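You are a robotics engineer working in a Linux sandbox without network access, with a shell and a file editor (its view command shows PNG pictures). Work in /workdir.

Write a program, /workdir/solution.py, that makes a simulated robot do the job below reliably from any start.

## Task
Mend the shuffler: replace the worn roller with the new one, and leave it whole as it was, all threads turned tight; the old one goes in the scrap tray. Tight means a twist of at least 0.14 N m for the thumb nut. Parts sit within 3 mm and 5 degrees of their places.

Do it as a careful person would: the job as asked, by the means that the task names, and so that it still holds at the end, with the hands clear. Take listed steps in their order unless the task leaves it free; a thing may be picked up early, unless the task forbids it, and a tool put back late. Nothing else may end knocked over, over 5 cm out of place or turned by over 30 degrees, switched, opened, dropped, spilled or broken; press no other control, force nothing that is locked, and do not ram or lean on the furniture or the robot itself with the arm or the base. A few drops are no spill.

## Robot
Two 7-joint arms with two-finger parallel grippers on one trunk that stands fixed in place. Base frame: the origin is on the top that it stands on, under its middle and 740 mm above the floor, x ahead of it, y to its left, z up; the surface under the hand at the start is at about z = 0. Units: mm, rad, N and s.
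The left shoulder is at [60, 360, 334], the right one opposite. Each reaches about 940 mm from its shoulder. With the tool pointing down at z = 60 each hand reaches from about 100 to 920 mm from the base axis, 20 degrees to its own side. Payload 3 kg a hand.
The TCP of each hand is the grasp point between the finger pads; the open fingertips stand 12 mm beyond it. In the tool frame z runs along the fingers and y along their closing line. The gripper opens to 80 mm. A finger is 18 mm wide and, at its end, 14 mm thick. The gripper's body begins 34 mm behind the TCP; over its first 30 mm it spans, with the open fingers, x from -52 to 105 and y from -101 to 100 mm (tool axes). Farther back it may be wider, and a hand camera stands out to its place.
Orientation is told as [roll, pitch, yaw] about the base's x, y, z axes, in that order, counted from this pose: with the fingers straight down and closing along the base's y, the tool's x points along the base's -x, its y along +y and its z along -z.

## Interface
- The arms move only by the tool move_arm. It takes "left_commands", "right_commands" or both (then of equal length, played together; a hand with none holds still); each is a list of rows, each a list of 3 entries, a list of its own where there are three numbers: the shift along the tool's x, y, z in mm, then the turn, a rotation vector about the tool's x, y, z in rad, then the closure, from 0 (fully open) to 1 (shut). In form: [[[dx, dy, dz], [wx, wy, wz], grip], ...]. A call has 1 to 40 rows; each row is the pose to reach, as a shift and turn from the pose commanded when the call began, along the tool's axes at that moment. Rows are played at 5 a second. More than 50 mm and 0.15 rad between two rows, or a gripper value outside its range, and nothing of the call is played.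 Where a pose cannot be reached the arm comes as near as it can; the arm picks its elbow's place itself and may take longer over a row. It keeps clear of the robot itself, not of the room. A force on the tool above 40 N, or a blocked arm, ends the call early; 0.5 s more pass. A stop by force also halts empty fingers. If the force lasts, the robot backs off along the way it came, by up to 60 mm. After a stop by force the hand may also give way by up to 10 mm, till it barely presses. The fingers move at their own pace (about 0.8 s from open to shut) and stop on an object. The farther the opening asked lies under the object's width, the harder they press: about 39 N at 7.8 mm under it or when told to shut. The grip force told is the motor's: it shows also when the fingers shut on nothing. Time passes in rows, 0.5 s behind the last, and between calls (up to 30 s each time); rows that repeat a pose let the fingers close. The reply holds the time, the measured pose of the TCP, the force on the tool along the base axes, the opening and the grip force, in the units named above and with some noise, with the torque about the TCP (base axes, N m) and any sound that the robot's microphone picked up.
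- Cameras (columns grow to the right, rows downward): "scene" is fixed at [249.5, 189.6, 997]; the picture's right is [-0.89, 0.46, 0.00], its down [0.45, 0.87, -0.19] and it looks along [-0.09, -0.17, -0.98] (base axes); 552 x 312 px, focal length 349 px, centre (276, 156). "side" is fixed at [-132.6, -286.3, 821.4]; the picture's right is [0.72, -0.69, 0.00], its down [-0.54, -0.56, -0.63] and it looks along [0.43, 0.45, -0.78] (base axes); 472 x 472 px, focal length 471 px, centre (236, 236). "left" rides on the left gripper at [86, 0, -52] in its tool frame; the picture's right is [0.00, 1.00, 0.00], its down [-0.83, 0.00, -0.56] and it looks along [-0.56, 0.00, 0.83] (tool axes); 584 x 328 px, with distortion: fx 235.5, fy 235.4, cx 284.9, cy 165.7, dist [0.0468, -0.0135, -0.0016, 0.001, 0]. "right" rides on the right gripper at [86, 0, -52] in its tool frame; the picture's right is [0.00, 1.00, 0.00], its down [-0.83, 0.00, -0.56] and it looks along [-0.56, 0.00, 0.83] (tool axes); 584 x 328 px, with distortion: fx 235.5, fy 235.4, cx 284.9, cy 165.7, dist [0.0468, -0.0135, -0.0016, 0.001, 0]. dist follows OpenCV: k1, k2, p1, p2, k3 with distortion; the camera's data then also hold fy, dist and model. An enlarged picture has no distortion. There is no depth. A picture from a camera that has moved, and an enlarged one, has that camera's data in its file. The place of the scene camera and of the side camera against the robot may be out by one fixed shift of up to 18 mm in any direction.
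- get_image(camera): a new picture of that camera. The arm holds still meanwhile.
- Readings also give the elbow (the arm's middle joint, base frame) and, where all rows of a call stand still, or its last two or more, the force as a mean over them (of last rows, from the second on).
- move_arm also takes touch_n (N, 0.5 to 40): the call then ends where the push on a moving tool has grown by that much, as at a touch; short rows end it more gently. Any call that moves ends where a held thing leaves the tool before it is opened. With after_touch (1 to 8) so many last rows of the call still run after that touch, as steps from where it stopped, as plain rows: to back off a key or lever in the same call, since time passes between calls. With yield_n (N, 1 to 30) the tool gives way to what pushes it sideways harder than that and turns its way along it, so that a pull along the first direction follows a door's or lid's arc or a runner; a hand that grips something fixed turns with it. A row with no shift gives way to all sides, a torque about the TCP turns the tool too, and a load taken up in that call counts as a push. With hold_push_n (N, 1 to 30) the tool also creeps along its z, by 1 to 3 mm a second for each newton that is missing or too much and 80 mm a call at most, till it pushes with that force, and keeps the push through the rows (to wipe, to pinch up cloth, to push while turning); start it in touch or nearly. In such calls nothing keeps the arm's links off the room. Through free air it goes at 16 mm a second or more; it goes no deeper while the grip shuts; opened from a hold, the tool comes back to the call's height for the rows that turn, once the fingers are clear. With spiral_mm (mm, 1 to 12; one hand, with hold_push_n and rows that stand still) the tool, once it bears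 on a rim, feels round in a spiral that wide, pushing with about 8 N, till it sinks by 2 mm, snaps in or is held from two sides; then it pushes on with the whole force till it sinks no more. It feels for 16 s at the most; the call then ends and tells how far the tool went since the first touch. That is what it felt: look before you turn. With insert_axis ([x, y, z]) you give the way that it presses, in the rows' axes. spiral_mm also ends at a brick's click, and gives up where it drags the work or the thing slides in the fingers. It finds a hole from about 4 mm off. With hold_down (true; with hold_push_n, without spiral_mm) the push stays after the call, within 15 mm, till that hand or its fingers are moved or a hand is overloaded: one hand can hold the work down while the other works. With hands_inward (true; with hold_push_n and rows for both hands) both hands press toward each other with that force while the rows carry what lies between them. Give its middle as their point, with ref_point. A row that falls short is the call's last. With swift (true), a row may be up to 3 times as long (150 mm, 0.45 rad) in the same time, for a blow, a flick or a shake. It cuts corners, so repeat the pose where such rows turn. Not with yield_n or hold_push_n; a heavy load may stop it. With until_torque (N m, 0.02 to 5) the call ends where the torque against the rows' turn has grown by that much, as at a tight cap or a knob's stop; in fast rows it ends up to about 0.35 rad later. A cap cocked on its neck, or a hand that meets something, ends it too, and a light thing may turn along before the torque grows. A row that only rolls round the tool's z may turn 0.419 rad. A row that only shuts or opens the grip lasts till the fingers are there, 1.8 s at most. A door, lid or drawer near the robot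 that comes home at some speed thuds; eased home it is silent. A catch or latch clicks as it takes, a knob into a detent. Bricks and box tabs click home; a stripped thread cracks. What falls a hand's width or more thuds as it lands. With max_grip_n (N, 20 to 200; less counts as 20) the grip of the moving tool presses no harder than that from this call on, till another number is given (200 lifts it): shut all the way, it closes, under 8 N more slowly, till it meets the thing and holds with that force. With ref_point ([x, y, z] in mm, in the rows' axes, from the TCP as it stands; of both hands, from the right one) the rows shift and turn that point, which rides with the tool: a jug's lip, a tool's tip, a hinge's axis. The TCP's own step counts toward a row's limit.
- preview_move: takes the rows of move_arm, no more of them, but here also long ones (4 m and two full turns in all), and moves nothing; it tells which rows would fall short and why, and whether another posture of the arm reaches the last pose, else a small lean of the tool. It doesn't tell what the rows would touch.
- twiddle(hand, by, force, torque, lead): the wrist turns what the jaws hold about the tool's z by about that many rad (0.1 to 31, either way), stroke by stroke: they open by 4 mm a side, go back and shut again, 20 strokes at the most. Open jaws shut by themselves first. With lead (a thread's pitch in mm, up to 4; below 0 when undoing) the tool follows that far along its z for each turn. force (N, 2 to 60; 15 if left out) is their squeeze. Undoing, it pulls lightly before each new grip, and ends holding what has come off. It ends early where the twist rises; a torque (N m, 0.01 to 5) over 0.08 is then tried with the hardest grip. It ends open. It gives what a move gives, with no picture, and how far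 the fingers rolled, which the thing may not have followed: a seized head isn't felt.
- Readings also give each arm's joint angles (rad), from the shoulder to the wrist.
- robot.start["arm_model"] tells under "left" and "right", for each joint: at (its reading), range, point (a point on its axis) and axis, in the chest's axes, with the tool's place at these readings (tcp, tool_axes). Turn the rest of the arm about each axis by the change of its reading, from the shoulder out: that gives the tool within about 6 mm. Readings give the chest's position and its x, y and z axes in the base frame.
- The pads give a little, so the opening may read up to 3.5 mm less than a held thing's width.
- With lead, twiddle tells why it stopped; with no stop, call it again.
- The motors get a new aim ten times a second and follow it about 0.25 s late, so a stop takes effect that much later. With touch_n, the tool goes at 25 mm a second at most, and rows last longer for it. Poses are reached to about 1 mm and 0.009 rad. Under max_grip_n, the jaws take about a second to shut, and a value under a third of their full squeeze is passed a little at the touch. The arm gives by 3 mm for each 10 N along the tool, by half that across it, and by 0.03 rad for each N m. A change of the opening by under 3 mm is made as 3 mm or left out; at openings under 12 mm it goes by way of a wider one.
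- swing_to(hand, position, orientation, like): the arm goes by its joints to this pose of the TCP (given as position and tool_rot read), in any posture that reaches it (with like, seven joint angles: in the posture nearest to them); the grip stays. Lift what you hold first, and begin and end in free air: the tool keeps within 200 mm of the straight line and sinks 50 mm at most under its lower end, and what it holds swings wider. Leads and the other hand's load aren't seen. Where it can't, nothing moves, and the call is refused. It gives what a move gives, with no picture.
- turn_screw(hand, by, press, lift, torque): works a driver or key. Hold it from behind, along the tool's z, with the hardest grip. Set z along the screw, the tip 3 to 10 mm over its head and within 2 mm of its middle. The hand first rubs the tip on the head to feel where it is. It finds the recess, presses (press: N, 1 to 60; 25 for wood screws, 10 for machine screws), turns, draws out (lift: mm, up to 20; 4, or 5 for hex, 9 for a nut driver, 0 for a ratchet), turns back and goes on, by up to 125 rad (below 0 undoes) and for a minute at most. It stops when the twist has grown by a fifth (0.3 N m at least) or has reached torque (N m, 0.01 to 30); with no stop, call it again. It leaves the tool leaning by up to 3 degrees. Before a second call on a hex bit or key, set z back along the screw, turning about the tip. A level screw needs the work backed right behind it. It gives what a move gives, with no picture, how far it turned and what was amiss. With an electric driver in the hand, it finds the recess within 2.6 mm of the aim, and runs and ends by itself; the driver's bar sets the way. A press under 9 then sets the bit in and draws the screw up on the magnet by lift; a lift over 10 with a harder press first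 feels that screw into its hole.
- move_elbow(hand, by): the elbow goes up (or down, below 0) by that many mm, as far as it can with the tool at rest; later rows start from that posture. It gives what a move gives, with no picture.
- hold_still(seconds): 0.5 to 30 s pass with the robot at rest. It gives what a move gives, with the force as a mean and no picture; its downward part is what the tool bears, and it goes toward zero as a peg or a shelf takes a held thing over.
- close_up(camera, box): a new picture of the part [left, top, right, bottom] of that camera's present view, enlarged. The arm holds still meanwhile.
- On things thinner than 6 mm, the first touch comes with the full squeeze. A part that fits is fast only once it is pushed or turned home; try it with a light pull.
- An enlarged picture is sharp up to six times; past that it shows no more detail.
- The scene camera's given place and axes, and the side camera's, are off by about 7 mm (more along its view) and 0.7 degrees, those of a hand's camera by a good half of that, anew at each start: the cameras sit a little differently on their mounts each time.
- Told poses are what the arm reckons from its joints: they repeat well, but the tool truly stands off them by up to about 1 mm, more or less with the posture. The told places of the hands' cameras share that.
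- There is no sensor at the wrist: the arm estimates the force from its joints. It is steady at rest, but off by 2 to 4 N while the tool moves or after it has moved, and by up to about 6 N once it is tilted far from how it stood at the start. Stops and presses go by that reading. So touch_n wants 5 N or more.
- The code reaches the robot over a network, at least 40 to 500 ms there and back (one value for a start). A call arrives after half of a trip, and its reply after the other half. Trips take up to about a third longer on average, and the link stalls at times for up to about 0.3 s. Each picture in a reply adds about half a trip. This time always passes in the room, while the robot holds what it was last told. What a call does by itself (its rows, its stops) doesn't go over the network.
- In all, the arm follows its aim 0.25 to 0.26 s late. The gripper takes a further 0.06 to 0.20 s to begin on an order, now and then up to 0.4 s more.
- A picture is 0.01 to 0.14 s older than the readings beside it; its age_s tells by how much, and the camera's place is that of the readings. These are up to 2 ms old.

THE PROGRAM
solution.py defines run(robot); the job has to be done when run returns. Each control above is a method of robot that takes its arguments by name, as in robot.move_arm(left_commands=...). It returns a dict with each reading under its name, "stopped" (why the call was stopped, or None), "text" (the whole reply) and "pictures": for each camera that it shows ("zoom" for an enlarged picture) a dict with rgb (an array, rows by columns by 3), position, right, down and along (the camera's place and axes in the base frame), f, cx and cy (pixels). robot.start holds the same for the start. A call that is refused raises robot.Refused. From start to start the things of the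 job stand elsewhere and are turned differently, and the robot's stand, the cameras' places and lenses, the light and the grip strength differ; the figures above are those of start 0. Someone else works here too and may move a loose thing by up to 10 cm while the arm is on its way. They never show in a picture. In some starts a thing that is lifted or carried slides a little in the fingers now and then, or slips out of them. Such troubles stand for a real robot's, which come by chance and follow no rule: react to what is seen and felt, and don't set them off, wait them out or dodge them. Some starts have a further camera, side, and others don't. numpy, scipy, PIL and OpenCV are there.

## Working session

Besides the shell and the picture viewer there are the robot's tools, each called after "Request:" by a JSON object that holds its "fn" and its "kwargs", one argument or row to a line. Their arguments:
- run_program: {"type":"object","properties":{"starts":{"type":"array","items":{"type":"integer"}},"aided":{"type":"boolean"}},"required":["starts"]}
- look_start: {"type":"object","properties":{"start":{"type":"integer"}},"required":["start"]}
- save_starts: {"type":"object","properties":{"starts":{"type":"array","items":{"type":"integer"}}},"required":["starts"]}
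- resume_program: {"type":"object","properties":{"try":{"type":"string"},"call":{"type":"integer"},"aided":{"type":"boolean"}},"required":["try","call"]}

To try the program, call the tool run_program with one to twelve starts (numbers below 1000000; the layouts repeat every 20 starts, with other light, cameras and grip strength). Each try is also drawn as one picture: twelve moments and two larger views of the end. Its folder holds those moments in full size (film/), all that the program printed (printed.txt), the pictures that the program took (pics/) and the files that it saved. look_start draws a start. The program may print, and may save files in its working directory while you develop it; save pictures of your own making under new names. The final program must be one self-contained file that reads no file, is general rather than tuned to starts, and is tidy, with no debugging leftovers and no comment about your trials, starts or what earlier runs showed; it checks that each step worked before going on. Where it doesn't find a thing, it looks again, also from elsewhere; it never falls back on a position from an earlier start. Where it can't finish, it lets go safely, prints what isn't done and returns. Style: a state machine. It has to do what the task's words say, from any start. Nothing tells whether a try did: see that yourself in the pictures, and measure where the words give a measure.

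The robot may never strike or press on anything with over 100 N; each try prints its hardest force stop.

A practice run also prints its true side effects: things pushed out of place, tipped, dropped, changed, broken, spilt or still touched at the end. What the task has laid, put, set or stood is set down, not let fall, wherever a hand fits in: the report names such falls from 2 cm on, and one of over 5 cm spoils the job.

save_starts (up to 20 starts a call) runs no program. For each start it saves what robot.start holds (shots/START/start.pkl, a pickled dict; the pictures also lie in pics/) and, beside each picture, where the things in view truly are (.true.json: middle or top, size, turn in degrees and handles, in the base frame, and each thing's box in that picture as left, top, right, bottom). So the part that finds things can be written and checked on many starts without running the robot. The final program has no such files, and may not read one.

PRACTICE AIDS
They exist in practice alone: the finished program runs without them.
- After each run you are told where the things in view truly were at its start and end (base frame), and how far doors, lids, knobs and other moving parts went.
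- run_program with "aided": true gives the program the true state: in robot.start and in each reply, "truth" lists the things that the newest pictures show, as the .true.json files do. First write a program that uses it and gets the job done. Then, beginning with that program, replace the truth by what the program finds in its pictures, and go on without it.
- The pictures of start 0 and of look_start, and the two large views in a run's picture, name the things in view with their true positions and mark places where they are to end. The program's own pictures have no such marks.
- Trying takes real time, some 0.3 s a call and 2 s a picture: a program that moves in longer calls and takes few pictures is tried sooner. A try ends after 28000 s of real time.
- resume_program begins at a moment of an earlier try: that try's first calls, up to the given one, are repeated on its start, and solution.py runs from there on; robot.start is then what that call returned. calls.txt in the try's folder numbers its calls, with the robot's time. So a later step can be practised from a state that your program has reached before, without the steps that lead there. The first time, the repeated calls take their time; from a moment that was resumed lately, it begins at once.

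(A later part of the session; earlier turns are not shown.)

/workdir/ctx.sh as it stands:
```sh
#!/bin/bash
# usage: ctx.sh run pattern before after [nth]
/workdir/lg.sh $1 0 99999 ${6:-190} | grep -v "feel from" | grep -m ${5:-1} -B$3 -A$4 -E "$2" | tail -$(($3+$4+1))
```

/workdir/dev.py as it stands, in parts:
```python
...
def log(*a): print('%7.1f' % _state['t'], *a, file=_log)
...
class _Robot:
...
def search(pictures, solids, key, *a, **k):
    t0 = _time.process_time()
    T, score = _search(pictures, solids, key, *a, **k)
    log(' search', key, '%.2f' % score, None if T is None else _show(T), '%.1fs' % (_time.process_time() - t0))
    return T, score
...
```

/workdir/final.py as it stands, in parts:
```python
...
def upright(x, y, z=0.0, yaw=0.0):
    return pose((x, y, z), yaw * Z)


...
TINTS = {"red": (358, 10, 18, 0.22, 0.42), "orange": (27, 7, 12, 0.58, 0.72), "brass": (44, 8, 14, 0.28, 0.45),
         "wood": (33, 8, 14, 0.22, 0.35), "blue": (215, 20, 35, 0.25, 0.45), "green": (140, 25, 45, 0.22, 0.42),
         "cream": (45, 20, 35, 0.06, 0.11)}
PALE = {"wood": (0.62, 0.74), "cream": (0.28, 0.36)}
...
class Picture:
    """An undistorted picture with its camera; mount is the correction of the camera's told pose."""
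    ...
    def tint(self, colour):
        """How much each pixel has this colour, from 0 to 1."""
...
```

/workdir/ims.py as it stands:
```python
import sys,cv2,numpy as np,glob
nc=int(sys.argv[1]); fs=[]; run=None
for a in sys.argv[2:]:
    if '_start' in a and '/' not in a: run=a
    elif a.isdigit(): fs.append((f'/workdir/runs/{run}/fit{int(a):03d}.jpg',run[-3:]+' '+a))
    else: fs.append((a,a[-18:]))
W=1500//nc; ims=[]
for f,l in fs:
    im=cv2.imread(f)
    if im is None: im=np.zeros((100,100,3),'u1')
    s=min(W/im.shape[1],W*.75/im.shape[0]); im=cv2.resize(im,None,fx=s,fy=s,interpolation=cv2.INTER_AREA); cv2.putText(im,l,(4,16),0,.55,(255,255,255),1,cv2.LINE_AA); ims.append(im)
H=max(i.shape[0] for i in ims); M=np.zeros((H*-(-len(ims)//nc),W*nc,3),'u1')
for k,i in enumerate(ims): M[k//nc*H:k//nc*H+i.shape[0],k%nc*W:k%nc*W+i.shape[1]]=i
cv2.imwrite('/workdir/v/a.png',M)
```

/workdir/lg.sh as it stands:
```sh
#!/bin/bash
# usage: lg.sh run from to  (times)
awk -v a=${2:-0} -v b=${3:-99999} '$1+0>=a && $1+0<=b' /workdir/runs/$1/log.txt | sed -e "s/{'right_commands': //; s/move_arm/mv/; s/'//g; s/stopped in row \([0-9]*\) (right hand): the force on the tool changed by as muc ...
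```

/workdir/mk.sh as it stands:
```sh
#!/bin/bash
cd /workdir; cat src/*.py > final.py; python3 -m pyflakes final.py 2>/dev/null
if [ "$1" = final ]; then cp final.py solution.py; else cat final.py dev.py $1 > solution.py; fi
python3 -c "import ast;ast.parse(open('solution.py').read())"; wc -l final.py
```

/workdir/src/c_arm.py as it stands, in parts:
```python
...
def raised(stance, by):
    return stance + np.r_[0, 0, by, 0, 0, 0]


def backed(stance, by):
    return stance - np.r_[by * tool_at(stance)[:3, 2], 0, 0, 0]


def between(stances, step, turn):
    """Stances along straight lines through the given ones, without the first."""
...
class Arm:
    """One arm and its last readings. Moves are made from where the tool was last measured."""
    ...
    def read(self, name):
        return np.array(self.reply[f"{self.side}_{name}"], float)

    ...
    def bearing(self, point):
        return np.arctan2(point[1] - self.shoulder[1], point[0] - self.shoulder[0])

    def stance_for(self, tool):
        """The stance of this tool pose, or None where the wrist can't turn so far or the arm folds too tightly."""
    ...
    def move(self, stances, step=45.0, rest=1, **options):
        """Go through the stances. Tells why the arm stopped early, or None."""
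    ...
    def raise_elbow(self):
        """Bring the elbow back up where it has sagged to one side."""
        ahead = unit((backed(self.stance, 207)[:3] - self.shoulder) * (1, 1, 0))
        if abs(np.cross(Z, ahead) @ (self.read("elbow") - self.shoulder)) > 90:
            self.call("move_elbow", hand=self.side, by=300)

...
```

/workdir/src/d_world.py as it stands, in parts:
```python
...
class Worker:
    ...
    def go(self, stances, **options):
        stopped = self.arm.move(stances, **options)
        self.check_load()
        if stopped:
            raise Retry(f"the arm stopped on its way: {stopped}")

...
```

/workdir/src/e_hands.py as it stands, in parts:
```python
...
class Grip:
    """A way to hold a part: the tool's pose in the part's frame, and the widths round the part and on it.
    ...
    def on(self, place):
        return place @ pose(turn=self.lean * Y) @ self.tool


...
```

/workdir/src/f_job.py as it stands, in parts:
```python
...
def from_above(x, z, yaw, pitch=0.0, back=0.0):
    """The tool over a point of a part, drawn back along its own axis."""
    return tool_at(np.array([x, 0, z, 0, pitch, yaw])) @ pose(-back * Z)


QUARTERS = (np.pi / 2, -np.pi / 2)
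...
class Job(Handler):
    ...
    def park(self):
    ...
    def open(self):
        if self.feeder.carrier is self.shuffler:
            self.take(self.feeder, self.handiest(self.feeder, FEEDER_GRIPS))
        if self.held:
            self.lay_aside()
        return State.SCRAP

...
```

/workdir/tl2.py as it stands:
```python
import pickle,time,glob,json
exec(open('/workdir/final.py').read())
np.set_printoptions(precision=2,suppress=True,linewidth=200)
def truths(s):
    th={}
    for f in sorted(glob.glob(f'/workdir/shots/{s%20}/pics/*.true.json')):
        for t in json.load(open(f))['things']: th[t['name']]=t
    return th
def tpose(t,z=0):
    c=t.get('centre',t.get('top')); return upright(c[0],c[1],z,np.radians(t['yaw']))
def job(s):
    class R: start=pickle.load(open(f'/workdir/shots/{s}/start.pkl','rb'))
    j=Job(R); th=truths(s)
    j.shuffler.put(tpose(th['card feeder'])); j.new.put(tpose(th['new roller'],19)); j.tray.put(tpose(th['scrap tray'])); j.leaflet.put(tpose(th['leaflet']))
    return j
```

View /workdir/v/a.png

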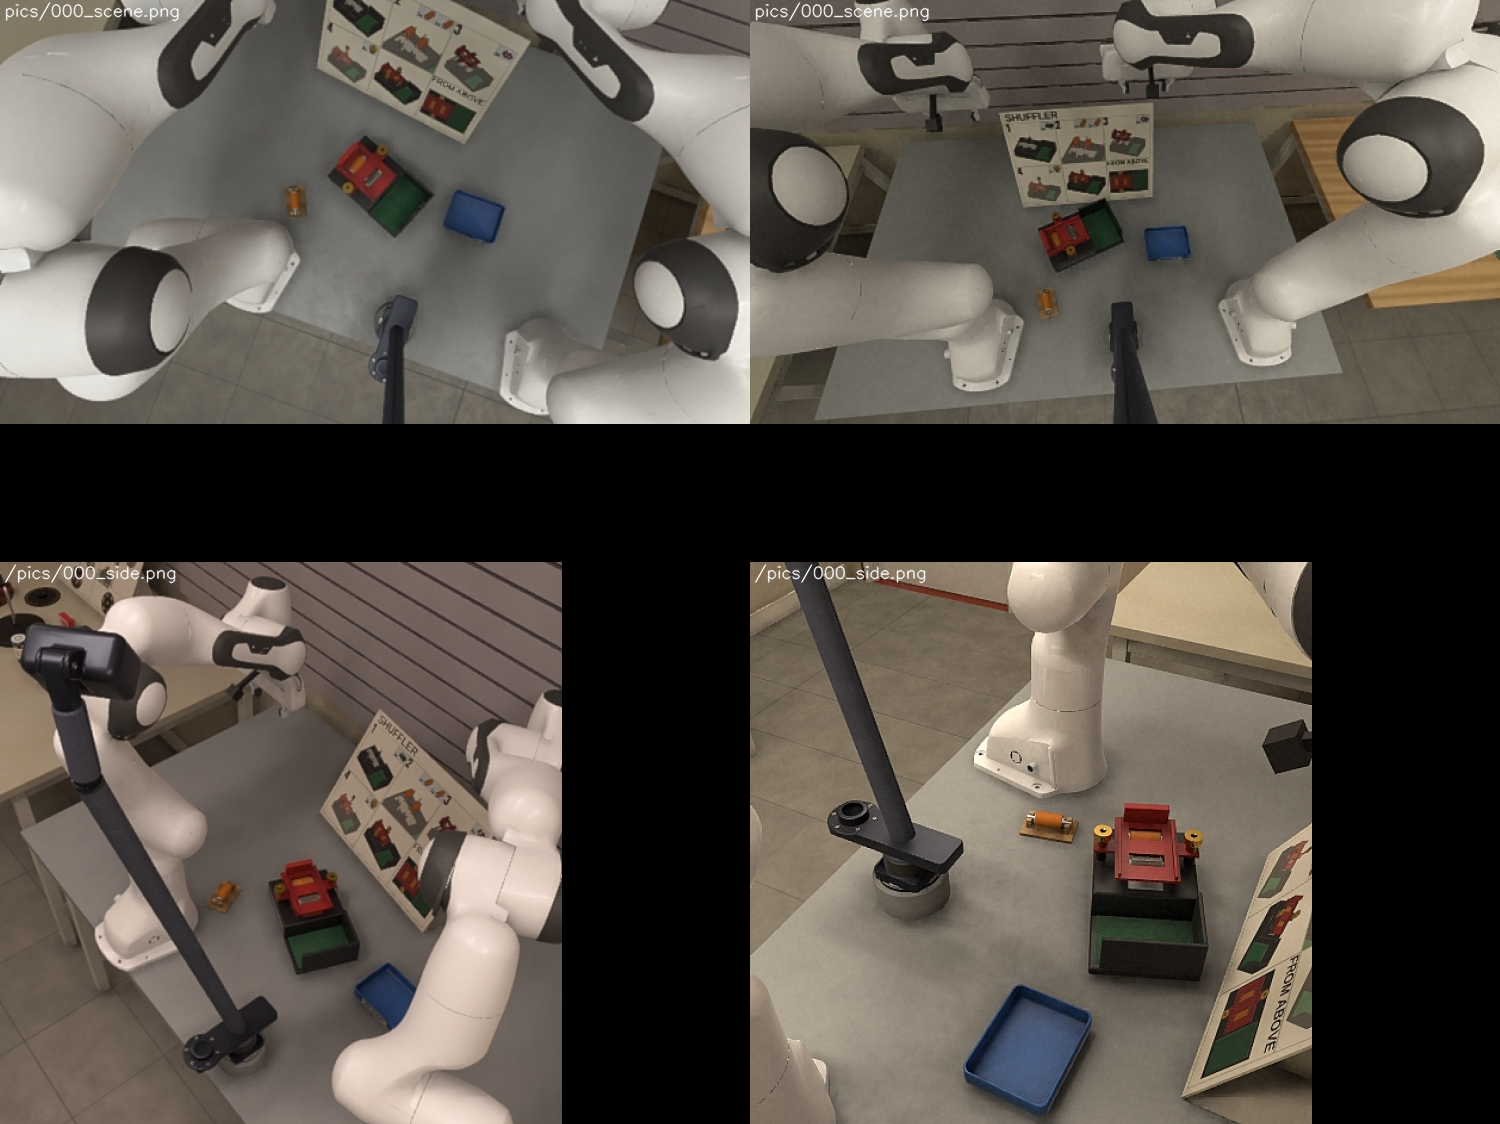

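```bash
cd /workdir; ./ctx.sh 014_start3 'fingers met' 8 1 1 200; ./lg.sh 014_start3 0 9999 230 | grep -E "truth|grip |fingers met|== REACH" | sed -n 14,34p; ./lg.sh 014_start3 0 9999 230 | grep -B6 -E "fingers met" | grep -E "mv|feel" | tail -8
```

```text
   (24 previews)
 571.8 #231 mv 11} -> [235.8, 304.2, 52.8] [-0.239, 0.588, 0.223] F [3.1, -2.3, 1.3] w 37.4 0.1 el [218, -75, 313] 
 572.8 fit053 new roller confirm pics 1 share 0.94 [216.7 289. 18.7 -0. -0. -69.8] d [ 0.03 -0.15 -0.32 -0. -0. -0.07] 0.0s
 572.8 fit054 new roller confirm pics 3 share 0.92 [216.8 289. 18.5 -0. 0. -69.8] d [ 0.02 0.09 -0.48 -0.02 0. -0.03] 0.0s
 573.8 #234 mv 1} -> [229.3, 298.2, 39.7] [-0.246, 0.592, 0.213] F [3.4, -1.0, 0.5] w 37.4 0.1 el [232, -82, 314] 
 575.1 #235 mv 4, touch_n: 7.0} -> [221.4, 292.2, 26.3] [-0.237, 0.581, 0.22] F [3.1, -2.4, 4.3] w 37.4 0.0 el [247, -93, 316] 
 575.1 feel end err [ 1.33 0.74 2.11 0. -0.01 0. ]
 576.3 #236 mv 3} -> [241.5, 307.5, 61.4] [-0.239, 0.583, 0.218] F [2.7, -1.2, 0.7] w 37.4 0.0 el [203, -67, 311] 
 576.3 !! reach_round Retry(the fingers met something at the new roller)
 576.3 !! fit_roller Retry(the fingers met something at the new roller)
 523.8 grip [ -0. 0. 5. 0. -0. -90.] 38 0
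 533.0 truth card shuffler [228, 96, 46] -142/0; worn roller [255, -199, 64] 130/16
 542.8 truth worn roller [253, -200, 15] 127/11
 548.2 == REACH_ROUND new roller
 576.3 !! reach_round Retry(the fingers met something at the new roller)
 576.3 !! fit_roller Retry(the fingers met something at the new roller)
 581.3 truth new roller [216, 289, 19] -70/11
 587.8 == REACH_ROUND new roller
 613.3 !! reach_round Retry(the fingers met something at the new roller)
 613.3 !! fit_roller Retry(the fingers met something at the new roller)
 624.9 == REACH_ROUND new roller
 648.6 grip [ 0. 4. 5.8 0. 34.4 90. ] 38 -0.2
 670.8 truth new roller [382, -289, 11] -69/73; roller rest [215, 289, 11] -70/0
 675.6 == REACH_ROUND new roller
 693.2 grip [-0. -0. 5. 0. -0. 90.] 38 0
 698.3 truth new roller [382, -289, 52] -68/74
 703.9 truth new roller [244, 109, 102] 38/73
 716.0 truth new roller [245, 110, 69] 38/79
 720.8 == REACH_ROUND card feeder
 737.5 grip [-53.1 0. 21.4 0. -0. -90. ] 36 0.0
 742.6 truth card feeder [439, -161, 57] -171/0
 575.1 #235 mv 4, touch_n: 7.0} -> [221.4, 292.2, 26.3] [-0.237, 0.581, 0.22] F [3.1, -2.4, 4.3] w 37.4 0.0 el [247, -93, 316] 
 575.1 feel end err [ 1.33 0.74 2.11 0. -0.01 0. ]
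 576.3 #236 mv 3} -> [241.5, 307.5, 61.4] [-0.239, 0.583, 0.218] F [2.7, -1.2, 0.7] w 37.4 0.0 el [203, -67, 311] 
 610.3 #292 mv 1} -> [229.0, 298.9, 40.4] [-0.237, 0.588, 0.22] F [3.7, -1.8, 0.8] w 37.4 0.1 el [234, -83, 316] 
 610.3 feel from err [ 9.32 7.24 16.32 0. 0. 0. ]
 612.2 #293 mv 5, touch_n: 7.0} -> [221.9, 293.2, 26.2] [-0.241, 0.583, 0.216] F [3.5, -0.8, 0.9] w 37.4 0.2 el [244, -90, 316] >> TOUCH 
 612.2 feel end err [ 2.22 1.54 2.12 -0. -0. -0. ]
 613.3 #294 mv 2} -> [242.8, 308.4, 62.7] [-0.241, 0.583, 0.216] F [2.4, -0.4, -0.3] w 37.4 0.1 el [195, -64, 309] 
```

```bash
cd /workdir; grep -o -E "^ *[0-9.]+ +truth.*card shuffler [^;]*" runs/014_start3/log.txt | sed -E 's/truth.*card sh/sh/' ; ./lg.sh 014_start3 640 700 170 | grep -vE "fit0|feel from|preview" | head -50
```

```text
   11.0       shuffler [228, 97, 46] -141/0
  255.2       shuffler [228, 98, 46] -141/0
  451.0       shuffler [227, 96, 46] -142/0
  533.0       shuffler [228, 96, 46] -142/0
  992.1       shuffler [233, 83, 46] -139/0
 645.3 #347 mv 10} -> [236.0, 303.6, 53.6] [-0.241, 0.585, 0.216] F [3.8, -0.9, -0.4] w 37.4 0.1 el [220, -77, 316] 
 647.2 #350 mv 1} -> [229.5, 298.3, 40.0] [-0.241, 0.583, 0.216] F [2.7, -0.3, 1.3] w 37.4 0.1 el [235, -84, 317] 
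 648.6 #351 mv 4, touch_n: 7.0} -> [219.7, 292.4, 26.0] [-0.236, 0.583, 0.218] F [3.6, -0.5, 3.8] w 37.7 0.3 el [247, -92, 317] 
 648.6 feel end err [ 0.05 1. 1.52 0.01 -0. 0. ]
 648.6 grip [ 0. 4. 5.8 0. 34.4 90. ] 38 -0.2
 649.9 #352 mv 2} -> [218.9, 292.1, 25.6] [-0.239, 0.592, 0.217] F [2.4, -0.5, 2.8] w 20.4 45.9 el [245, -92, 315] 
 651.7 #353 mv 6, touch_n: 12.0} -> [219.3, 291.5, 46.8] [-0.243, 0.59, 0.215] F [2.9, -1.1, -0.9] w 20.4 46.6 el [251, -95, 328] 
 651.7 feel end err [ 0.4 -0.6 -0.8 -0. -0. -0. ]
 652.6 #354 mv 2} -> [219.1, 291.5, 66.5] [-0.241, 0.592, 0.215] F [2.6, -0.9, -1.4] w 20.4 46.6 el [254, -97, 339] 
 652.6 == LAY
 653.8 #355 move_elbow {hand: right, by: 300} -> [219.1, 291.6, 66.6] [-0.241, 0.59, 0.215] F [2.9, -0.4, -0.1] w 20.4 45.9 el [240, -90, 366] 
 658.6 #357 mv 19} -> [385.4, -278.4, 63.3] [-0.003, 0.604, 0.354] F [3.9, -0.8, 0.1] w 20.6 45.9 el [259, -549, 510] 
 659.4 #358 mv 1} -> [383.3, -278.4, 29.6] [0.002, 0.604, 0.347] F [3.2, -2.4, 0.3] w 20.6 46.3 el [274, -547, 493] 
 661.2 #359 mv 6, touch_n: 5.0} -> [383.5, -278.6, 18.1] [0.004, 0.606, 0.358] F [3.2, -1.2, 1.2] w 20.6 46.3 el [281, -548, 484] >> TOUCH 
 662.1 #360 mv 2, touch_n: 5.0} -> [383.3, -278.6, 18.1] [0.004, 0.606, 0.358] F [2.4, -1.4, 0.9] w 20.6 46.8 el [281, -548, 484] >> TOUCH 
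 662.1 feel end err [0.03 0.2 5.04 0. 0. 0.01]
 663.3 #361 mv 2} -> [383.3, -278.6, 18.1] [0.004, 0.606, 0.358] F [2.5, -1.5, 0.6] w 32.6 0.1 el [281, -548, 484] 
 664.2 #362 mv 2} -> [406.9, -269.1, 54.9] [0.004, 0.606, 0.358] F [3.6, -2.2, 0.5] w 32.6 0.1 el [277, -538, 500] 
 664.2 == FIT_ROLLER
 665.9 #363 move_elbow {hand: right, by: 300} -> [406.7, -269.6, 54.9] [-0.001, 0.606, 0.353] F [3.9, -2.3, 1.1] w 32.6 0.0 el [255, -377, 595] 
 669.7 #365 mv 16} -> [284.1, 136.0, 216.9] [-0.001, 0.002, 0.347] F [2.2, -0.4, 1.1] w 32.6 0.0 el [164, -269, 629] 
 670.8 truth new roller [382, -289, 11] -69/73; roller rest [215, 289, 11] -70/0
 674.5 #369 mv 15} -> [254.2, 149.4, 217.2] [-0.007, 0.0, 1.925] F [3.3, 0.1, 0.2] w 32.6 0.1 el [211, -281, 612] 
 675.6 == REACH_ROUND new roller
 676.9 #372 move_elbow {hand: right, by: 300} -> [253.9, 149.3, 217.1] [-0.005, 0.0, 1.923] F [1.3, -0.8, 0.8] w 32.6 0.0 el [169, -266, 627] 
 680.5 #374 mv 15} -> [366.3, -245.1, 122.6] [0.002, 0.0, 1.924] F [2.0, -1.1, 0.6] w 32.6 0.1 el [73, -319, 657] 
 685.3 #378 mv 15} -> [416.5, -277.1, 122.1] [0.004, -0.002, 0.351] F [1.8, -0.1, 0.1] w 32.6 0.1 el [113, -326, 654] 
 687.7 #381 mv 2} -> [416.4, -277.1, 122.1] [0.004, -0.002, 0.351] F [1.7, -0.2, 0.1] w 37.7 0.2 el [113, -326, 654] 
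 689.5 #383 mv 5} -> [382.2, -288.7, 51.2] [-0.009, 0.002, 0.36] F [2.0, -0.1, 1.2] w 37.7 0.0 el [195, -375, 631] 
 691.6 #386 mv 1} -> [381.7, -288.5, 36.0] [0.004, -0.002, 0.366] F [3.1, 0.4, -0.4] w 37.7 0.0 el [216, -378, 620] 
 693.2 #387 mv 5, touch_n: 7.0} -> [382.3, -288.9, 15.6] [0.0, 0.007, 0.36] F [3.0, -1.0, 1.1] w 37.7 0.1 el [242, -371, 605] 
 693.2 feel end err [ 0.25 -0.24 -0.3 -0. 0.01 -0. ]
 693.2 grip [-0. -0. 5. 0. -0. 90.] 38 0
 694.5 #388 mv 2} -> [382.3, -288.9, 15.7] [0.0, 0.007, 0.36] F [3.2, -1.3, 1.4] w 20.4 45.8 el [241, -371, 604] 
 696.3 #389 mv 6, touch_n: 12.0} -> [381.9, -289.2, 37.6] [0.0, 0.007, 0.36] F [3.3, -1.1, -0.3] w 20.4 46.0 el [212, -378, 621] 
 696.3 feel end err [-0.4 -0.3 -0.1 0. 0. -0. ]
 697.2 #390 mv 2} -> [382.0, -288.7, 57.1] [0.004, 0.0, 0.359] F [3.7, -1.1, -0.6] w 20.4 45.5 el [186, -375, 635] 
 697.2 == SEAT shuffler
 698.3 truth new roller [382, -289, 52] -68/74
```

```bash
cd /workdir; ./lg.sh 014_start3 755 1000 230 | grep -E "twiddle|shuffler confirm pics [23]|==|feel end|truth" | cut -c1-250
```

```text
 755.7 == SCREW
 758.8 truth card feeder [264, 125, 90] -142/0
 763.6 fit104 shuffler confirm pics 2 share 0.85 [ 264.9 125.6 0.2 0.2 -0.2 -142. ] d [ 0.15 0.01 0.2 0.09 -0.11 -0.08] 0.2s
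 763.6 == REACH_ROUND thumb nut
 779.1 feel end err [ 0.35 0.33 -0.38 -0.01 0. -0. ]
 782.0 feel end err [0.4 0.4 0.6 0. 0. 0. ]
 783.0 == SEAT shuffler
 784.0 truth thumb nut [361, 0, 54] -120/0
 787.6 truth thumb nut [228, 172, 126] -141/2
 787.6 fit112 shuffler confirm pics 3 share 0.86 [ 265. 125.5 0.3 0.2 -0.2 -142. ] d [ 0.24 0. 0.28 0.13 -0.06 -0.02] 0.2s
 793.1 feel end err [ 0.03 -0.37 8.06 -0. -0.01 0.01]
 870.2 #483 twiddle {hand: right, by: 31, force: 20, lead: 1.0, torque: 0.22} -> [221.5, 165.6, 103.4] [0.009, 0.042, -0.983] F [2.3, 0.4, 0.7] w 34.1 0.0 el [90, -168, 597] >> fingers rolled: 15.202 | strokes: 7 
 930.4 #484 twiddle {hand: right, by: 31, force: 20, lead: 1.0, torque: 0.22} -> [223.8, 165.1, 100.8] [0.005, 0.04, -0.995] F [1.8, -0.1, -0.2] w 33.1 0.1 el [89, -166, 596] >> fingers rolled: 15.708 | strokes: 6 
 987.1 #485 twiddle {hand: right, by: 31, force: 20, lead: 1.0, torque: 0.22} -> [230.2, 158.1, 101.1] [-0.007, -0.051, 2.107] F [2.8, 0.4, -0.2] w 53.3 0.1 el [172, -197, 595] >> fingers rolled: 7.034 | strokes: 5 | stopped: the 
 989.4 == SCREW
 992.1 truth card shuffler [233, 83, 46] -139/0; card feeder [269, 113, 90] -139/0; feed roller [287, 130, 69] -139/11; new roller [250, 98, 69] 41/79; thumb nut [230, 158, 91] -146/0
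 997.3 fit120 shuffler confirm pics 2 share 0.78 [ 269. 114.6 0. -0.2 -0.1 -139.1] d [ 0.03 -0.44 0.04 -0.2 -0.06 -0.1 ] 0.1s
 997.3 == REACH_ROUND thumb nut
```

```bash
cd /workdir; ./ctx.sh 014_start7 'in the way' 12 0 1 220; grep -h "twiddle" runs/014_start{2,8,14,18}/log.txt | grep "by': 31" | sed -e "s/.*-> //; s/el \[[^]]*\]//; s/STOP.*//" | cut -c1-230
```

```text
 240.0 #52 mv 2} -> [219.8, 121.9, 120.3] [0.001, 0.008, -0.991] F [-0.6, 1.2, 0.9] w 20.2 44.5 el [284, -279, 556] >> head pan, tilt: [-0.086, 1.086] 
 241.1 #53 mv 2} -> [219.5, 121.9, 150.4] [0.001, 0.008, -0.99] F [0.2, 1.4, 0.8] w 20.2 45.0 el [276, -292, 570] >> head pan, tilt: [-0.086, 1.086] 
 241.1 == LAY
 242.4 #54 move_elbow {hand: right, by: 300} -> [219.6, 121.8, 150.1] [0.003, 0.008, -0.991] F [-0.4, 0.8, 1.4] w 20.2 45.3 el [212, -268, 608] >> head pan, tilt: [-0.086, 1.086] 
 247.4 #56 mv 20} -> [292.4, 21.3, 150.2] [0.002, 0.009, 2.689] F [-1.4, 2.2, 0.1] w 20.2 44.9 el [119, -287, 647] >> head pan, tilt: [-0.086, 1.086] 
 252.2 #57 mv 20} -> [368.7, -84.5, 149.5] [0.0, 0.005, -0.058] F [-1.3, 1.5, 0.6] w 20.2 45.3 el [103, -305, 653] >> head pan, tilt: [-0.086, 1.086] 
 254.1 #58 mv 6} -> [379.4, -99.2, 69.4] [-0.002, 0.0, -0.464] F [-0.7, 0.3, 1.6] w 20.2 44.9 el [205, -311, 622] >> head pan, tilt: [-0.086, 1.086] 
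 255.0 #59 mv 1} -> [381.0, -99.2, 35.8] [0.008, 0.002, -0.471] F [-1.5, 1.4, 2.0] w 20.2 44.5 el [236, -298, 601] >> head pan, tilt: [-0.086, 1.086] 
 256.5 #60 mv 6, touch_n: 5.0} -> [380.7, -100.2, 30.2] [0.007, 0.002, -0.471] F [-2.0, 1.7, 1.7] w 20.2 44.6 el [243, -298, 596] >> head pan, tilt: [-0.086, 1.086] | TOUCH 
 257.6 #61 mv 4, touch_n: 5.0} -> [380.7, -100.2, 30.2] [-0.002, -0.002, -0.471] F [-1.2, 1.7, 1.6] w 20.2 45.2 el [242, -298, 597] >> head pan, tilt: [-0.086, 1.086] | TOUCH 
 257.6 feel end err [ 0.7 -0.2 11.4 -0. -0. -0. ]
 258.7 #62 mv 2} -> [380.7, -100.1, 60.5] [-0.002, -0.002, -0.471] F [-0.9, -0.1, 0.9] w 20.2 44.3 el [216, -310, 616] >> head pan, tilt: [-0.086, 1.086] 
 258.7 !! lay Retry(something is in the way of the thumb nut)
[352.3, 120.5, 106.1] [0.026, -0.026, -1.302] F [-0.2, -0.2, -0.3] w 33.0 0.1  >> fingers rolled: 16.581 | strokes: 6 
[352.0, 120.0, 104.5] [0.023, -0.03, -1.316] F [-1.1, 1.0, -1.4] w 34.0 0.0  >> fingers rolled: 15.708 | strokes: 6 
[352.2, 120.0, 103.4] [-0.022, -0.031, 0.115] F [-1.1, 0.8, -1.1] w 33.0 0.0  >> fingers rolled: 5.69 | strokes: 4 | stopped: the twist at the wrist rose to the torque asked for 
[459.3, 72.9, 106.3] [-0.024, 0.04, -1.485] F [-1.5, 0.3, -1.0] w 35.0 0.1  >> fingers rolled: 19.373 | strokes: 7 
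[459.3, 72.8, 104.0] [-0.028, 0.035, -1.49] F [-1.3, -0.9, -0.4] w 33.0 0.1  >> fingers rolled: 15.708 | strokes: 6 
[459.5, 72.9, 103.5] [0.026, 0.029, -0.178] F [-1.6, 0.3, -1.0] w 33.0 0.1  >> fingers rolled: 2.601 | strokes: 3 | stopped: the twist at the wrist rose to the torque asked for 
[105.7, 86.5, 108.7] [-0.012, -0.042, -2.436] F [-1.7, -0.4, 0.2] w 32.9 0.0  >> fingers rolled: 5.76 | strokes: 7 
[105.2, 86.3, 105.4] [-0.007, 0.03, -0.171] F [-2.3, 0.3, 0.3] w 33.0 0.1  >> fingers rolled: 19.74 | strokes: 7 
[104.9, 85.9, 103.3] [0.014, -0.021, 2.682] F [-0.3, -0.4, 0.5] w 33.0 0.1  >> fingers rolled: 12.654 | strokes: 7 | stopped: the twist at the wrist rose to the torque asked for 
[218.1, 109.0, 107.2] [0.038, -0.015, -1.056] F [-1.8, -0.3, 1.1] w 32.9 0.0  >> fingers rolled: 16.93 | strokes: 6 
[219.1, 108.5, 104.9] [-0.007, 0.04, 3.128] F [-3.0, -0.5, 0.8] w 33.0 0.1  >> fingers rolled: 14.678 | strokes: 6 
[218.5, 108.4, 104.4] [-0.023, -0.035, 0.766] F [-1.7, -0.7, 1.1] w 33.0 0.0  >> fingers rolled: 6.283 | strokes: 4 | stopped: the twist at the wrist rose to the torque asked for 
[308.6, 194.9, 105.5] [0.012, 0.045, -1.232] F [0.4, -0.6, 1.5] w 33.0 0.0  >> fingers rolled: 18.675 | strokes: 7 
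[308.8, 194.8, 101.6] [0.019, 0.035, -1.068] F [1.2, 0.7, 1.4] w 33.1 0.1  >> fingers rolled: 15.533 | strokes: 6 
[308.7, 194.4, 101.1] [-0.003, -0.042, 1.574] F [0.6, 1.6, 0.9] w 33.0 0.0  >> fingers rolled: 3.211 | strokes: 4 | stopped: the twist at the wrist rose to the torque asked for 
[419.0, 156.8, 106.7] [-0.028, 0.037, -1.394] F [0.6, 1.3, -0.3] w 34.9 0.0  >> fingers rolled: 19.373 | strokes: 7 
[419.0, 156.8, 104.2] [0.025, 0.028, -0.054] F [1.6, 1.0, 0.9] w 33.0 0.0  >> fingers rolled: 18.256 | strokes: 8 | stopped: the twist at the wrist rose to the torque asked for 
[278.5, 234.0, 105.1] [-0.01, -0.038, -0.67] F [-0.5, 1.5, 0.5] w 35.0 0.0  >> fingers rolled: 15.882 | strokes: 6 
[278.1, 234.3, 102.0] [-0.021, -0.047, -0.688] F [-1.5, 0.7, 2.0] w 33.0 0.1  >> fingers rolled: 18.85 | strokes: 7 
[277.1, 234.2, 100.8] [0.0, 0.047, 2.192] F [1.7, 0.4, 2.1] w 33.0 0.0  >> fingers rolled: 3.211 | strokes: 4 | stopped: the twist at the wrist rose to the torque asked for 
[380.6, 177.7, 104.7] [-0.023, -0.014, -1.204] F [-1.5, 0.8, 1.1] w 34.1 0.1  >> fingers rolled: 21.118 | strokes: 7 
[380.1, 178.9, 102.4] [0.012, 0.037, 1.499] F [-0.7, 0.5, 0.6] w 33.1 0.0  >> fingers rolled: 16.912 | strokes: 8 | stopped: the twist at the wrist rose to the torque asked for 
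```

```bash
cd /workdir; for s in 2 3 8 14 18 4; do grep -A40 "== SCRAP" runs/014_start$s/log.txt | grep -m1 -o "fit[0-9]* shuffler" | sed "s/fit/014_start$s /; s/ shuffler//"; done | tr '\n' ' ' > /tmp/a; python3 ims.py 3 $(cat /tmp/a)
```

```text
(no output)
```

View /workdir/v/a.png

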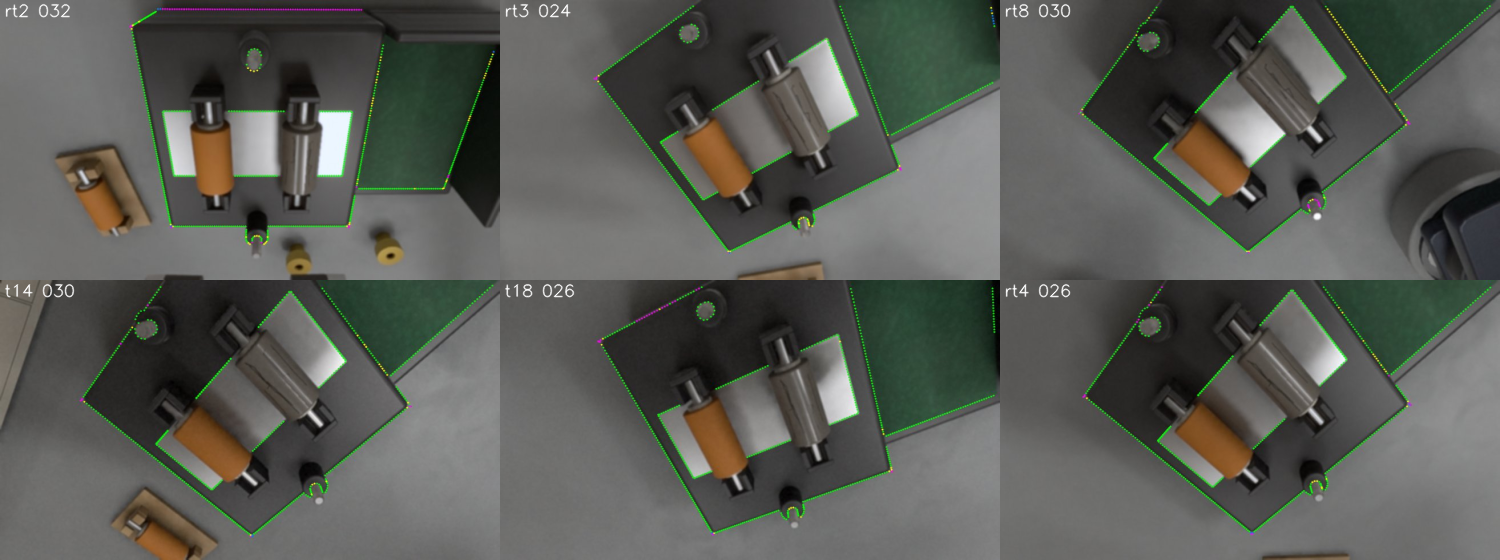

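```bash
cd /workdir; ls runs/014_start2/pics | head -5; ls runs/014_start2/pics | wc -l; cat runs/014_start2/pics/$(ls runs/014_start2/pics | grep json | sed -n 8p) | head -c 600; echo; grep -c close_up runs/014_start2/calls.txt; head -c 600 runs/014_start2/calls.txt; ls runs/014_start2/*.pkl | head -30 | xargs -n1 basename | tr '\n' ' '
```

```text
000_left.json
000_left.png
000_right.json
000_right.png
000_scene.json
120
{"position": [311.1, 194.8, 360.8], "right": [-0.9916, -0.1295, -0.0031], "down": [-0.1087, 0.8193, 0.5631], "along": [-0.0704, 0.5587, -0.8264], "f": 239.5, "cx": 289.6, "cy": 164.7, "age_s": 0.069}
56
1 6.2 s move_arm
2 7.6 s move_arm
3 7.7 s preview_move
4 11.5 s move_arm
5 12.6 s hold_still
6 12.7 s close_up
7 13.8 s hold_still
8 13.9 s close_up
9 14.0 s preview_move
10 16.4 s move_arm
11 17.5 s hold_still
12 17.6 s close_up
13 18.1 s preview_move
14 20.9 s move_arm
15 21.9 s hold_still
16 22.0 s close_up
17 25.2 s move_elbow
18 25.3 s preview_move
19 27.9 s move_arm
20 29.0 s hold_still
21 29.0 s close_up
22 29.4 s preview_move
23 33.0 s move_arm
24 34.1 s hold_still
25 34.1 s close_up
26 34.6 s preview_move
27 39.6 s move_arm
28 42.6 s move_arm
29 43.7 s hold_still
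30 43.8 s close_up
31fit033.pkl fit055.pkl fit062.pkl fit067.pkl fit080.pkl fit085.pkl fit098.pkl fit103.pkl fit120.pkl fit125.pkl 
```

```bash
cd /workdir; cat > t9.py <<'E'
exec(open('tl2.py').read())
import re,os
def load(run,n):
    f=sorted(glob.glob(f'runs/{run}/pics/{n:03d}_*.png'))[0]
    d=json.load(open(f[:-4]+'.json')); d['rgb']=cv2.imread(f)[...,::-1].copy(); return d
def zooms(run):
    return [float(l.split()[1]) for l in open(f'runs/{run}/calls.txt') if 'close_up' in l]
if __name__=='__main__':
  ims=[]
  for s in (2,3,8,14,18,4):
    run=f'014_start{s}'; L=open(f'runs/{run}/log.txt').read()
    t=float(re.search(r'([\d.]+) == FIT_ROLLER',L).group(1)); z=zooms(run)
    fs=sorted(glob.glob(f'runs/{run}/pics/*zoom*.png'))
    k=max(i for i,x in enumerate(z) if x<t)
    g=pickle.load(open(sorted(glob.glob(f'runs/{run}/*.pkl'))[0],'rb'))['gains']
    k0=min(i for i,x in enumerate(z) if x>float(re.search(r'([\d.]+) == SCRAP',L).group(1)))
    for kk in (k0,k):
        d=json.load(open(fs[kk][:-4]+'.json')); d['rgb']=cv2.imread(fs[kk])[...,::-1].copy()
        p=Picture(d,g); TINTS['drab']=(28,18,35,.05,.09); PALE['drab']=(.28,.4)
        a=(np.clip(p.rgb,0,1)*255).astype('u1')[...,::-1]; b=cv2.cvtColor((p.tint('drab')*255).astype('u1'),cv2.COLOR_GRAY2BGR)
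        ims.append(cv2.resize(np.hstack([a,b]),(740,210)))
  cv2.imwrite('v/a.png',np.vstack([np.hstack(ims[i:i+2]) for i in range(0,12,2)]))
E
python3 t9.py
```

```text
(no output)
```

View /workdir/v/a.png

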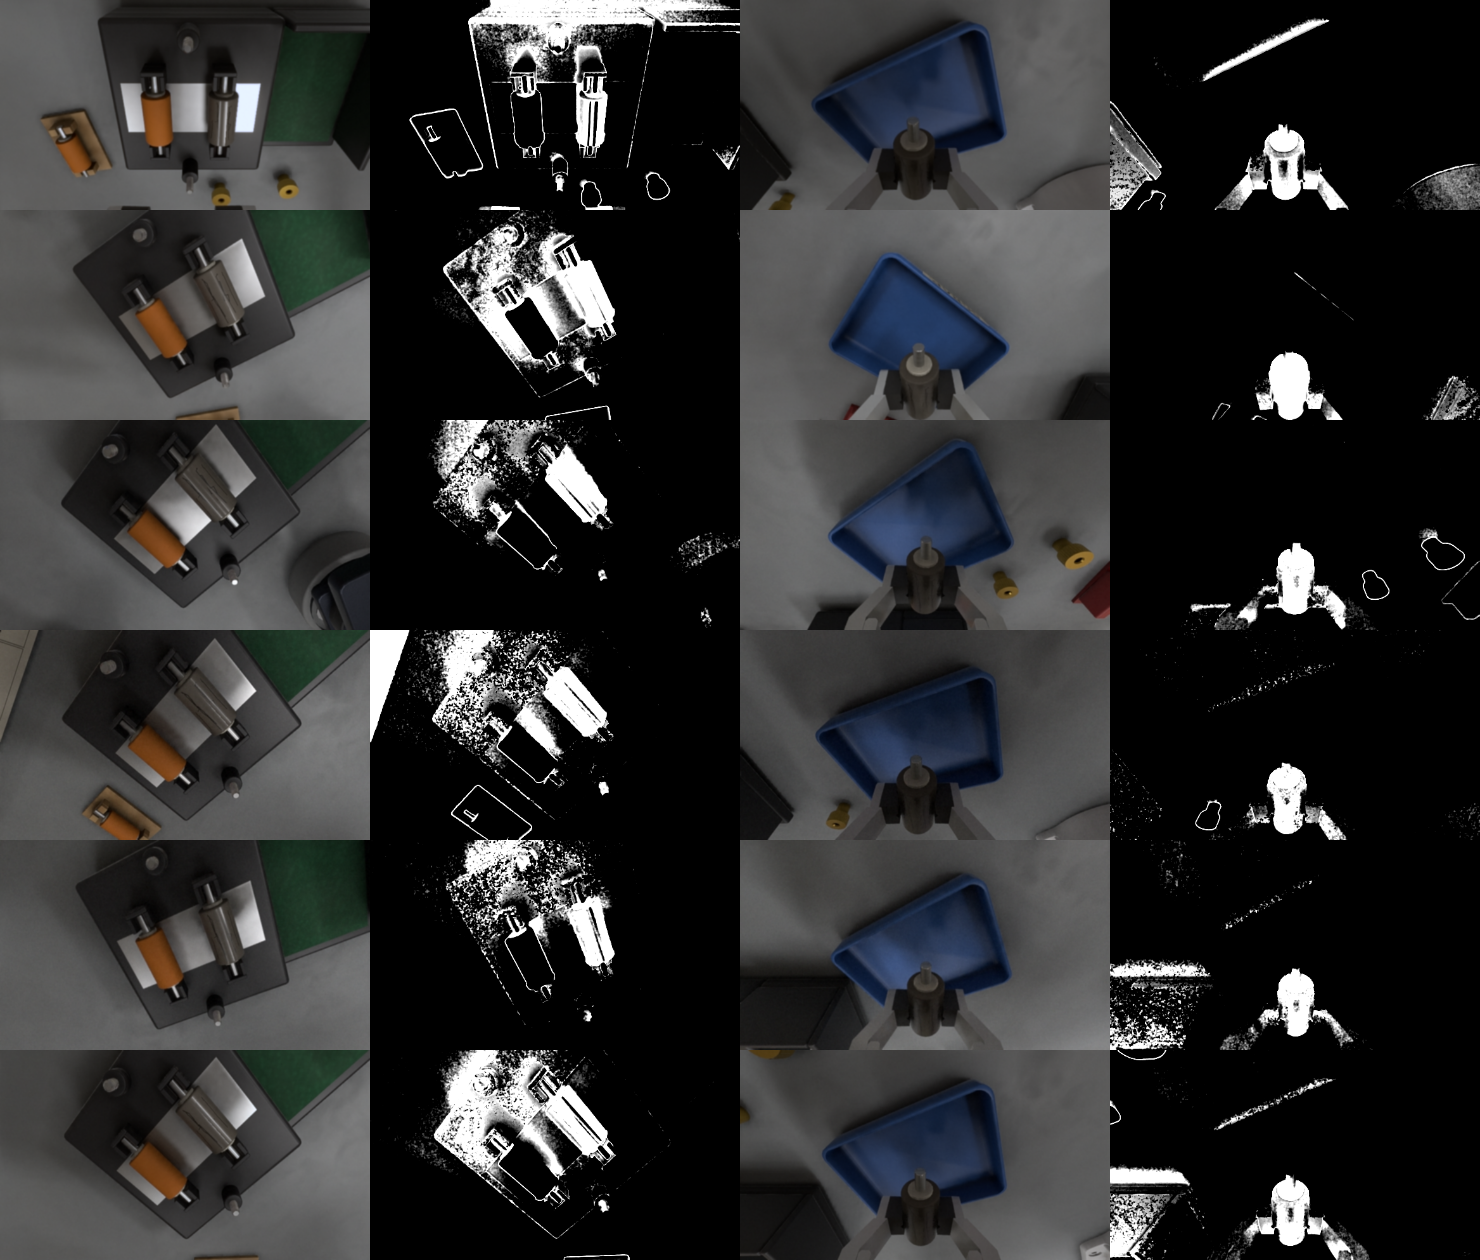

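```bash
cd /workdir; cat > ex9.py <<'E'

def run(robot):
    R=_Robot(robot); j=Job(R); arm=j.arm
    j.park()
    left=Arm(R,'left'); left.reply=arm.reply
    log('left q',left.read('joint angles'))
    j.go([np.array([300,-100,300,0,0,0.8])])
    for tgt in ((205,-200),(230,-330),(200,-300)):
        for dy in (-1.5,0,1.5,3):
            b=arm.bearing(tgt); g=np.array([*tgt,45,0,0,b+dy])
            rows=arm.rows(between([arm.stance,raised(g,60),g],250,.8))
            t=robot.preview_move(right_commands=rows)['text']; log('pv',tgt,dy,t[:150].replace('\n',' '))
            if 'fall short' not in t and dy in (0,3):
                st=arm.move([raised(g,60),g]); log('q',arm.read('joint angles'),st)
                st=arm.move([raised(g,60),np.array([300,-100,200,0,0,b+dy])]); arm.raise_elbow(); log('q',arm.read('joint angles'),st)
    j.go([np.array([300,0,300,0,0,0.8])])
    j.go([np.array([330,250,200,0,0,0.8])])
    P=upright(196,326,19,np.radians(-65))
    def sweep():
        for yaw in QUARTERS:
            for pitch in (-0.35,-0.2,0,0.2,0.45,0.7):
                line=''
                for lean in (-.4,-.3,-.2,0,.2):
                    g=arm.stance_for(Grip(from_above(0,0,yaw,pitch,7),38,21,lean).on(P))
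                    if g is None: line+=' ?'; continue
                    a=arm.stance; a[3:]=g[3:]
                    t=robot.preview_move(right_commands=arm.rows(between([arm.stance,a,backed(g,60)+[30,0,0,0,0,0],g],250,.8)))['text']
                    line+=' Y' if 'fall short' not in t else ' p' if 'another posture' in t else ' -'
                log('yaw %.1f pitch %.2f'%(yaw,pitch),line)
    sweep()
    for goal in ([-230,560,400,0,0,2.55],[-290,470,400,0,0,2.83]):
        left.reply=arm.reply
        st=left.move([np.array(goal,float)]); arm.reply=left.reply
        log('left q',left.read('joint angles'),st)
        sweep()
E
./mk.sh ex9.py
```

```text
1302 final.py
```

Request:
{"fn": "run_program", "kwargs": {
  "starts": [4]
}}

```text
start 4: the program ran to its end; ended at 74 s after 166 calls; force stops 0; side effects: none; picture: runs/015_start4/film.png
truly, at the start (base frame, mm): card shuffler middle [296.0, 141.0, 46.0], turned -113.0 degrees; card feeder middle [313.0, 183.0, 90.0], turned -113.0 degrees; feed roller middle [323.0, 207.0, 69.0], turned -113.0 degrees; new roller middle [196.0, 326.0, 19.0], turned -65.0 degrees; thumb nut middle [260.0, 207.0, 91.0], turned -113.0 degrees; thumb nut middle [367.0, 162.0, 91.0], turned -113.0 degrees; worn roller middle [304.0, 161.0, 69.0], turned -113.0 degrees; scrap tray top [305.0, -100.0, 4.0], turned -90.0 degrees; leaflet middle [598.0, 173.0, 133.0], turned -99.0 degrees; roller rest middle [196.0, 327.0, 11.0], turned -65.0 degrees
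truly, at the end (base frame, mm): card shuffler middle [296.0, 141.0, 46.0], turned -113.0 degrees; card feeder middle [313.0, 183.0, 90.0], turned -113.0 degrees; feed roller middle [323.0, 207.0, 69.0], turned -113.0 degrees; new roller middle [196.0, 326.0, 19.0], turned -65.0 degrees; thumb nut middle [260.0, 207.0, 91.0], turned -113.0 degrees; thumb nut middle [367.0, 162.0, 91.0], turned -113.0 degrees; worn roller middle [304.0, 161.0, 69.0], turned -113.0 degrees; scrap tray top [305.0, -100.0, 4.0], turned -90.0 degrees; roller rest middle [196.0, 327.0, 11.0], turned -65.0 degrees; leaflet middle [598.0, 173.0, 133.0], turned -99.0 degrees; scrap tray middle [305.0, -100.0, 13.0], turned -90.0 degrees
```

```bash
cd /workdir; grep -v "preview" runs/015_start4/log.txt | sed -e "s/{'right_commands': //; s/F \[[^]]*\] w [0-9. ]*//; s/  */ /g" | cut -c1-170 | grep -v "left_commands"
```

```text
 0.0 == PARK
 7.0 #2 move_arm 4} -> [671.7, -56.4, 400.4] [0.0, -0.002, 0.0] el [244, -274, 589] 
 7.0 left q [-1.32 -0.63 -0.64 2.37 -0.37 1.32 0.34]
 9.8 #3 move_arm 10} -> [299.5, -99.6, 300.1] [0.002, -0.002, 0.8] el [-38, -406, 642] 
 9.8 pv (205, -200) -1.5 right hand would fall short: row 2, 3 (row 2: joint 2, 4 at its end (1 is at the shoulder); short by 65.0 mm and 0.401 rad; another posture of th
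 9.8 pv (205, -200) 0 right hand would fall short: row 1, 2 (row 1: joint 2, 4 at its end (1 is at the shoulder); short by 67.0 mm and 0.0 rad; another posture of the arm
 9.8 pv (205, -200) 1.5 right hand would fall short: row 2, 3 (row 2: joint 2, 4 at its end (1 is at the shoulder); short by 67.0 mm and 0.419 rad; another posture of the
 9.8 pv (205, -200) 3 right hand would fall short: row 3, 4, 5 (row 3: joint 2, 4 at its end (1 is at the shoulder); short by 6.0 mm and 0.07 rad; another posture of the 
 9.8 pv (230, -330) -1.5 right hand would fall short: row 2, 3, 4 (row 2: joint 2, 4 at its end (1 is at the shoulder); short by 41.0 mm and 0.279 rad; no clear posture r
 9.8 pv (230, -330) 0 right hand would fall short: row 2, 3 (row 2: joint 2, 4 at its end (1 is at the shoulder); short by 145.0 mm and 0.279 rad; no clear posture reache
 9.8 pv (230, -330) 1.5 right hand would fall short: row 2, 3 (row 2: joint 2, 4 at its end (1 is at the shoulder); short by 144.0 mm and 0.401 rad; no clear posture reac
 9.8 pv (230, -330) 3 right hand would fall short: row 2, 3, 4 (row 2: joint 2, 4 at its end (1 is at the shoulder); short by 41.0 mm and 0.297 rad; another posture of th
 9.8 pv (200, -300) -1.5 right hand would fall short: row 2, 3, 4 (row 2: joint 2, 4 at its end (1 is at the shoulder); short by 43.0 mm and 0.262 rad; no clear posture r
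 9.8 pv (200, -300) 0 right hand would fall short: row 2, 3 (row 2: joint 2, 4 at its end (1 is at the shoulder); short by 142.0 mm and 0.192 rad; no clear posture reache
 9.8 pv (200, -300) 1.5 right hand would fall short: row 2, 3 (row 2: joint 2, 4 at its end (1 is at the shoulder); short by 142.0 mm and 0.524 rad; no clear posture reac
 9.8 pv (200, -300) 3 right hand would fall short: row 3, 4, 5 (row 3: joint 2, 4 at its end (1 is at the shoulder); short by 67.0 mm and 0.576 rad; no clear posture reac
 15.8 #4 move_arm 4} -> [300.3, 0.3, 300.3] [-0.002, 0.004, 0.8] el [22, -353, 657] 
 18.2 #5 move_arm 8} -> [330.1, 249.8, 199.1] [0.0, 0.004, 0.798] el [194, -175, 566] 
 18.2 yaw 1.6 pitch -0.35 - - - - -
 18.2 yaw 1.6 pitch -0.20 - - - - -
 18.2 yaw 1.6 pitch 0.00 - - - - -
 18.2 yaw 1.6 pitch 0.20 ? - - - -
 18.2 yaw 1.6 pitch 0.45 ? ? ? - Y
 18.2 yaw 1.6 pitch 0.70 ? ? ? ? p
 18.2 yaw -1.6 pitch -0.35 ? ? - Y Y
 18.2 yaw -1.6 pitch -0.20 ? - - - Y
 18.2 yaw -1.6 pitch 0.00 - - - - -
 18.2 yaw -1.6 pitch 0.20 - - - - -
 18.2 yaw -1.6 pitch 0.45 - - - - -
 18.2 yaw -1.6 pitch 0.70 - - - - -
 37.4 left q [-1.66 -0.88 -0.67 2.48 -0.5 1.44 0.5 ] None
 37.4 yaw 1.6 pitch -0.35 - - - - -
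 37.4 yaw 1.6 pitch -0.20 - - - - -
 37.4 yaw 1.6 pitch 0.00 - - - - -
 37.4 yaw 1.6 pitch 0.20 ? - - - -
 37.4 yaw 1.6 pitch 0.45 ? ? ? - Y
 37.4 yaw 1.6 pitch 0.70 ? ? ? ? p
 37.4 yaw -1.6 pitch -0.35 ? ? - Y Y
 37.4 yaw -1.6 pitch -0.20 ? - - - Y
 37.4 yaw -1.6 pitch 0.00 - - - - -
 37.4 yaw -1.6 pitch 0.20 - - - - -
 37.4 yaw -1.6 pitch 0.45 - - - - -
 37.4 yaw -1.6 pitch 0.70 - - - - -
 56.6 left q [-1.83 -0.9 -0.75 2.44 -0.57 1.47 0.53] None
 56.6 yaw 1.6 pitch -0.35 - - - - -
 56.6 yaw 1.6 pitch -0.20 - - - - -
 56.6 yaw 1.6 pitch 0.00 - - - - -
 56.6 yaw 1.6 pitch 0.20 ? - - - -
 56.6 yaw 1.6 pitch 0.45 ? ? ? - Y
 56.6 yaw 1.6 pitch 0.70 ? ? ? ? p
 56.6 yaw -1.6 pitch -0.35 ? ? - Y Y
 56.6 yaw -1.6 pitch -0.20 ? - - - Y
 56.6 yaw -1.6 pitch 0.00 - - - - -
 56.6 yaw -1.6 pitch 0.20 - - - - -
 56.6 yaw -1.6 pitch 0.45 - - - - -
 56.6 yaw -1.6 pitch 0.70 - - - - -
```

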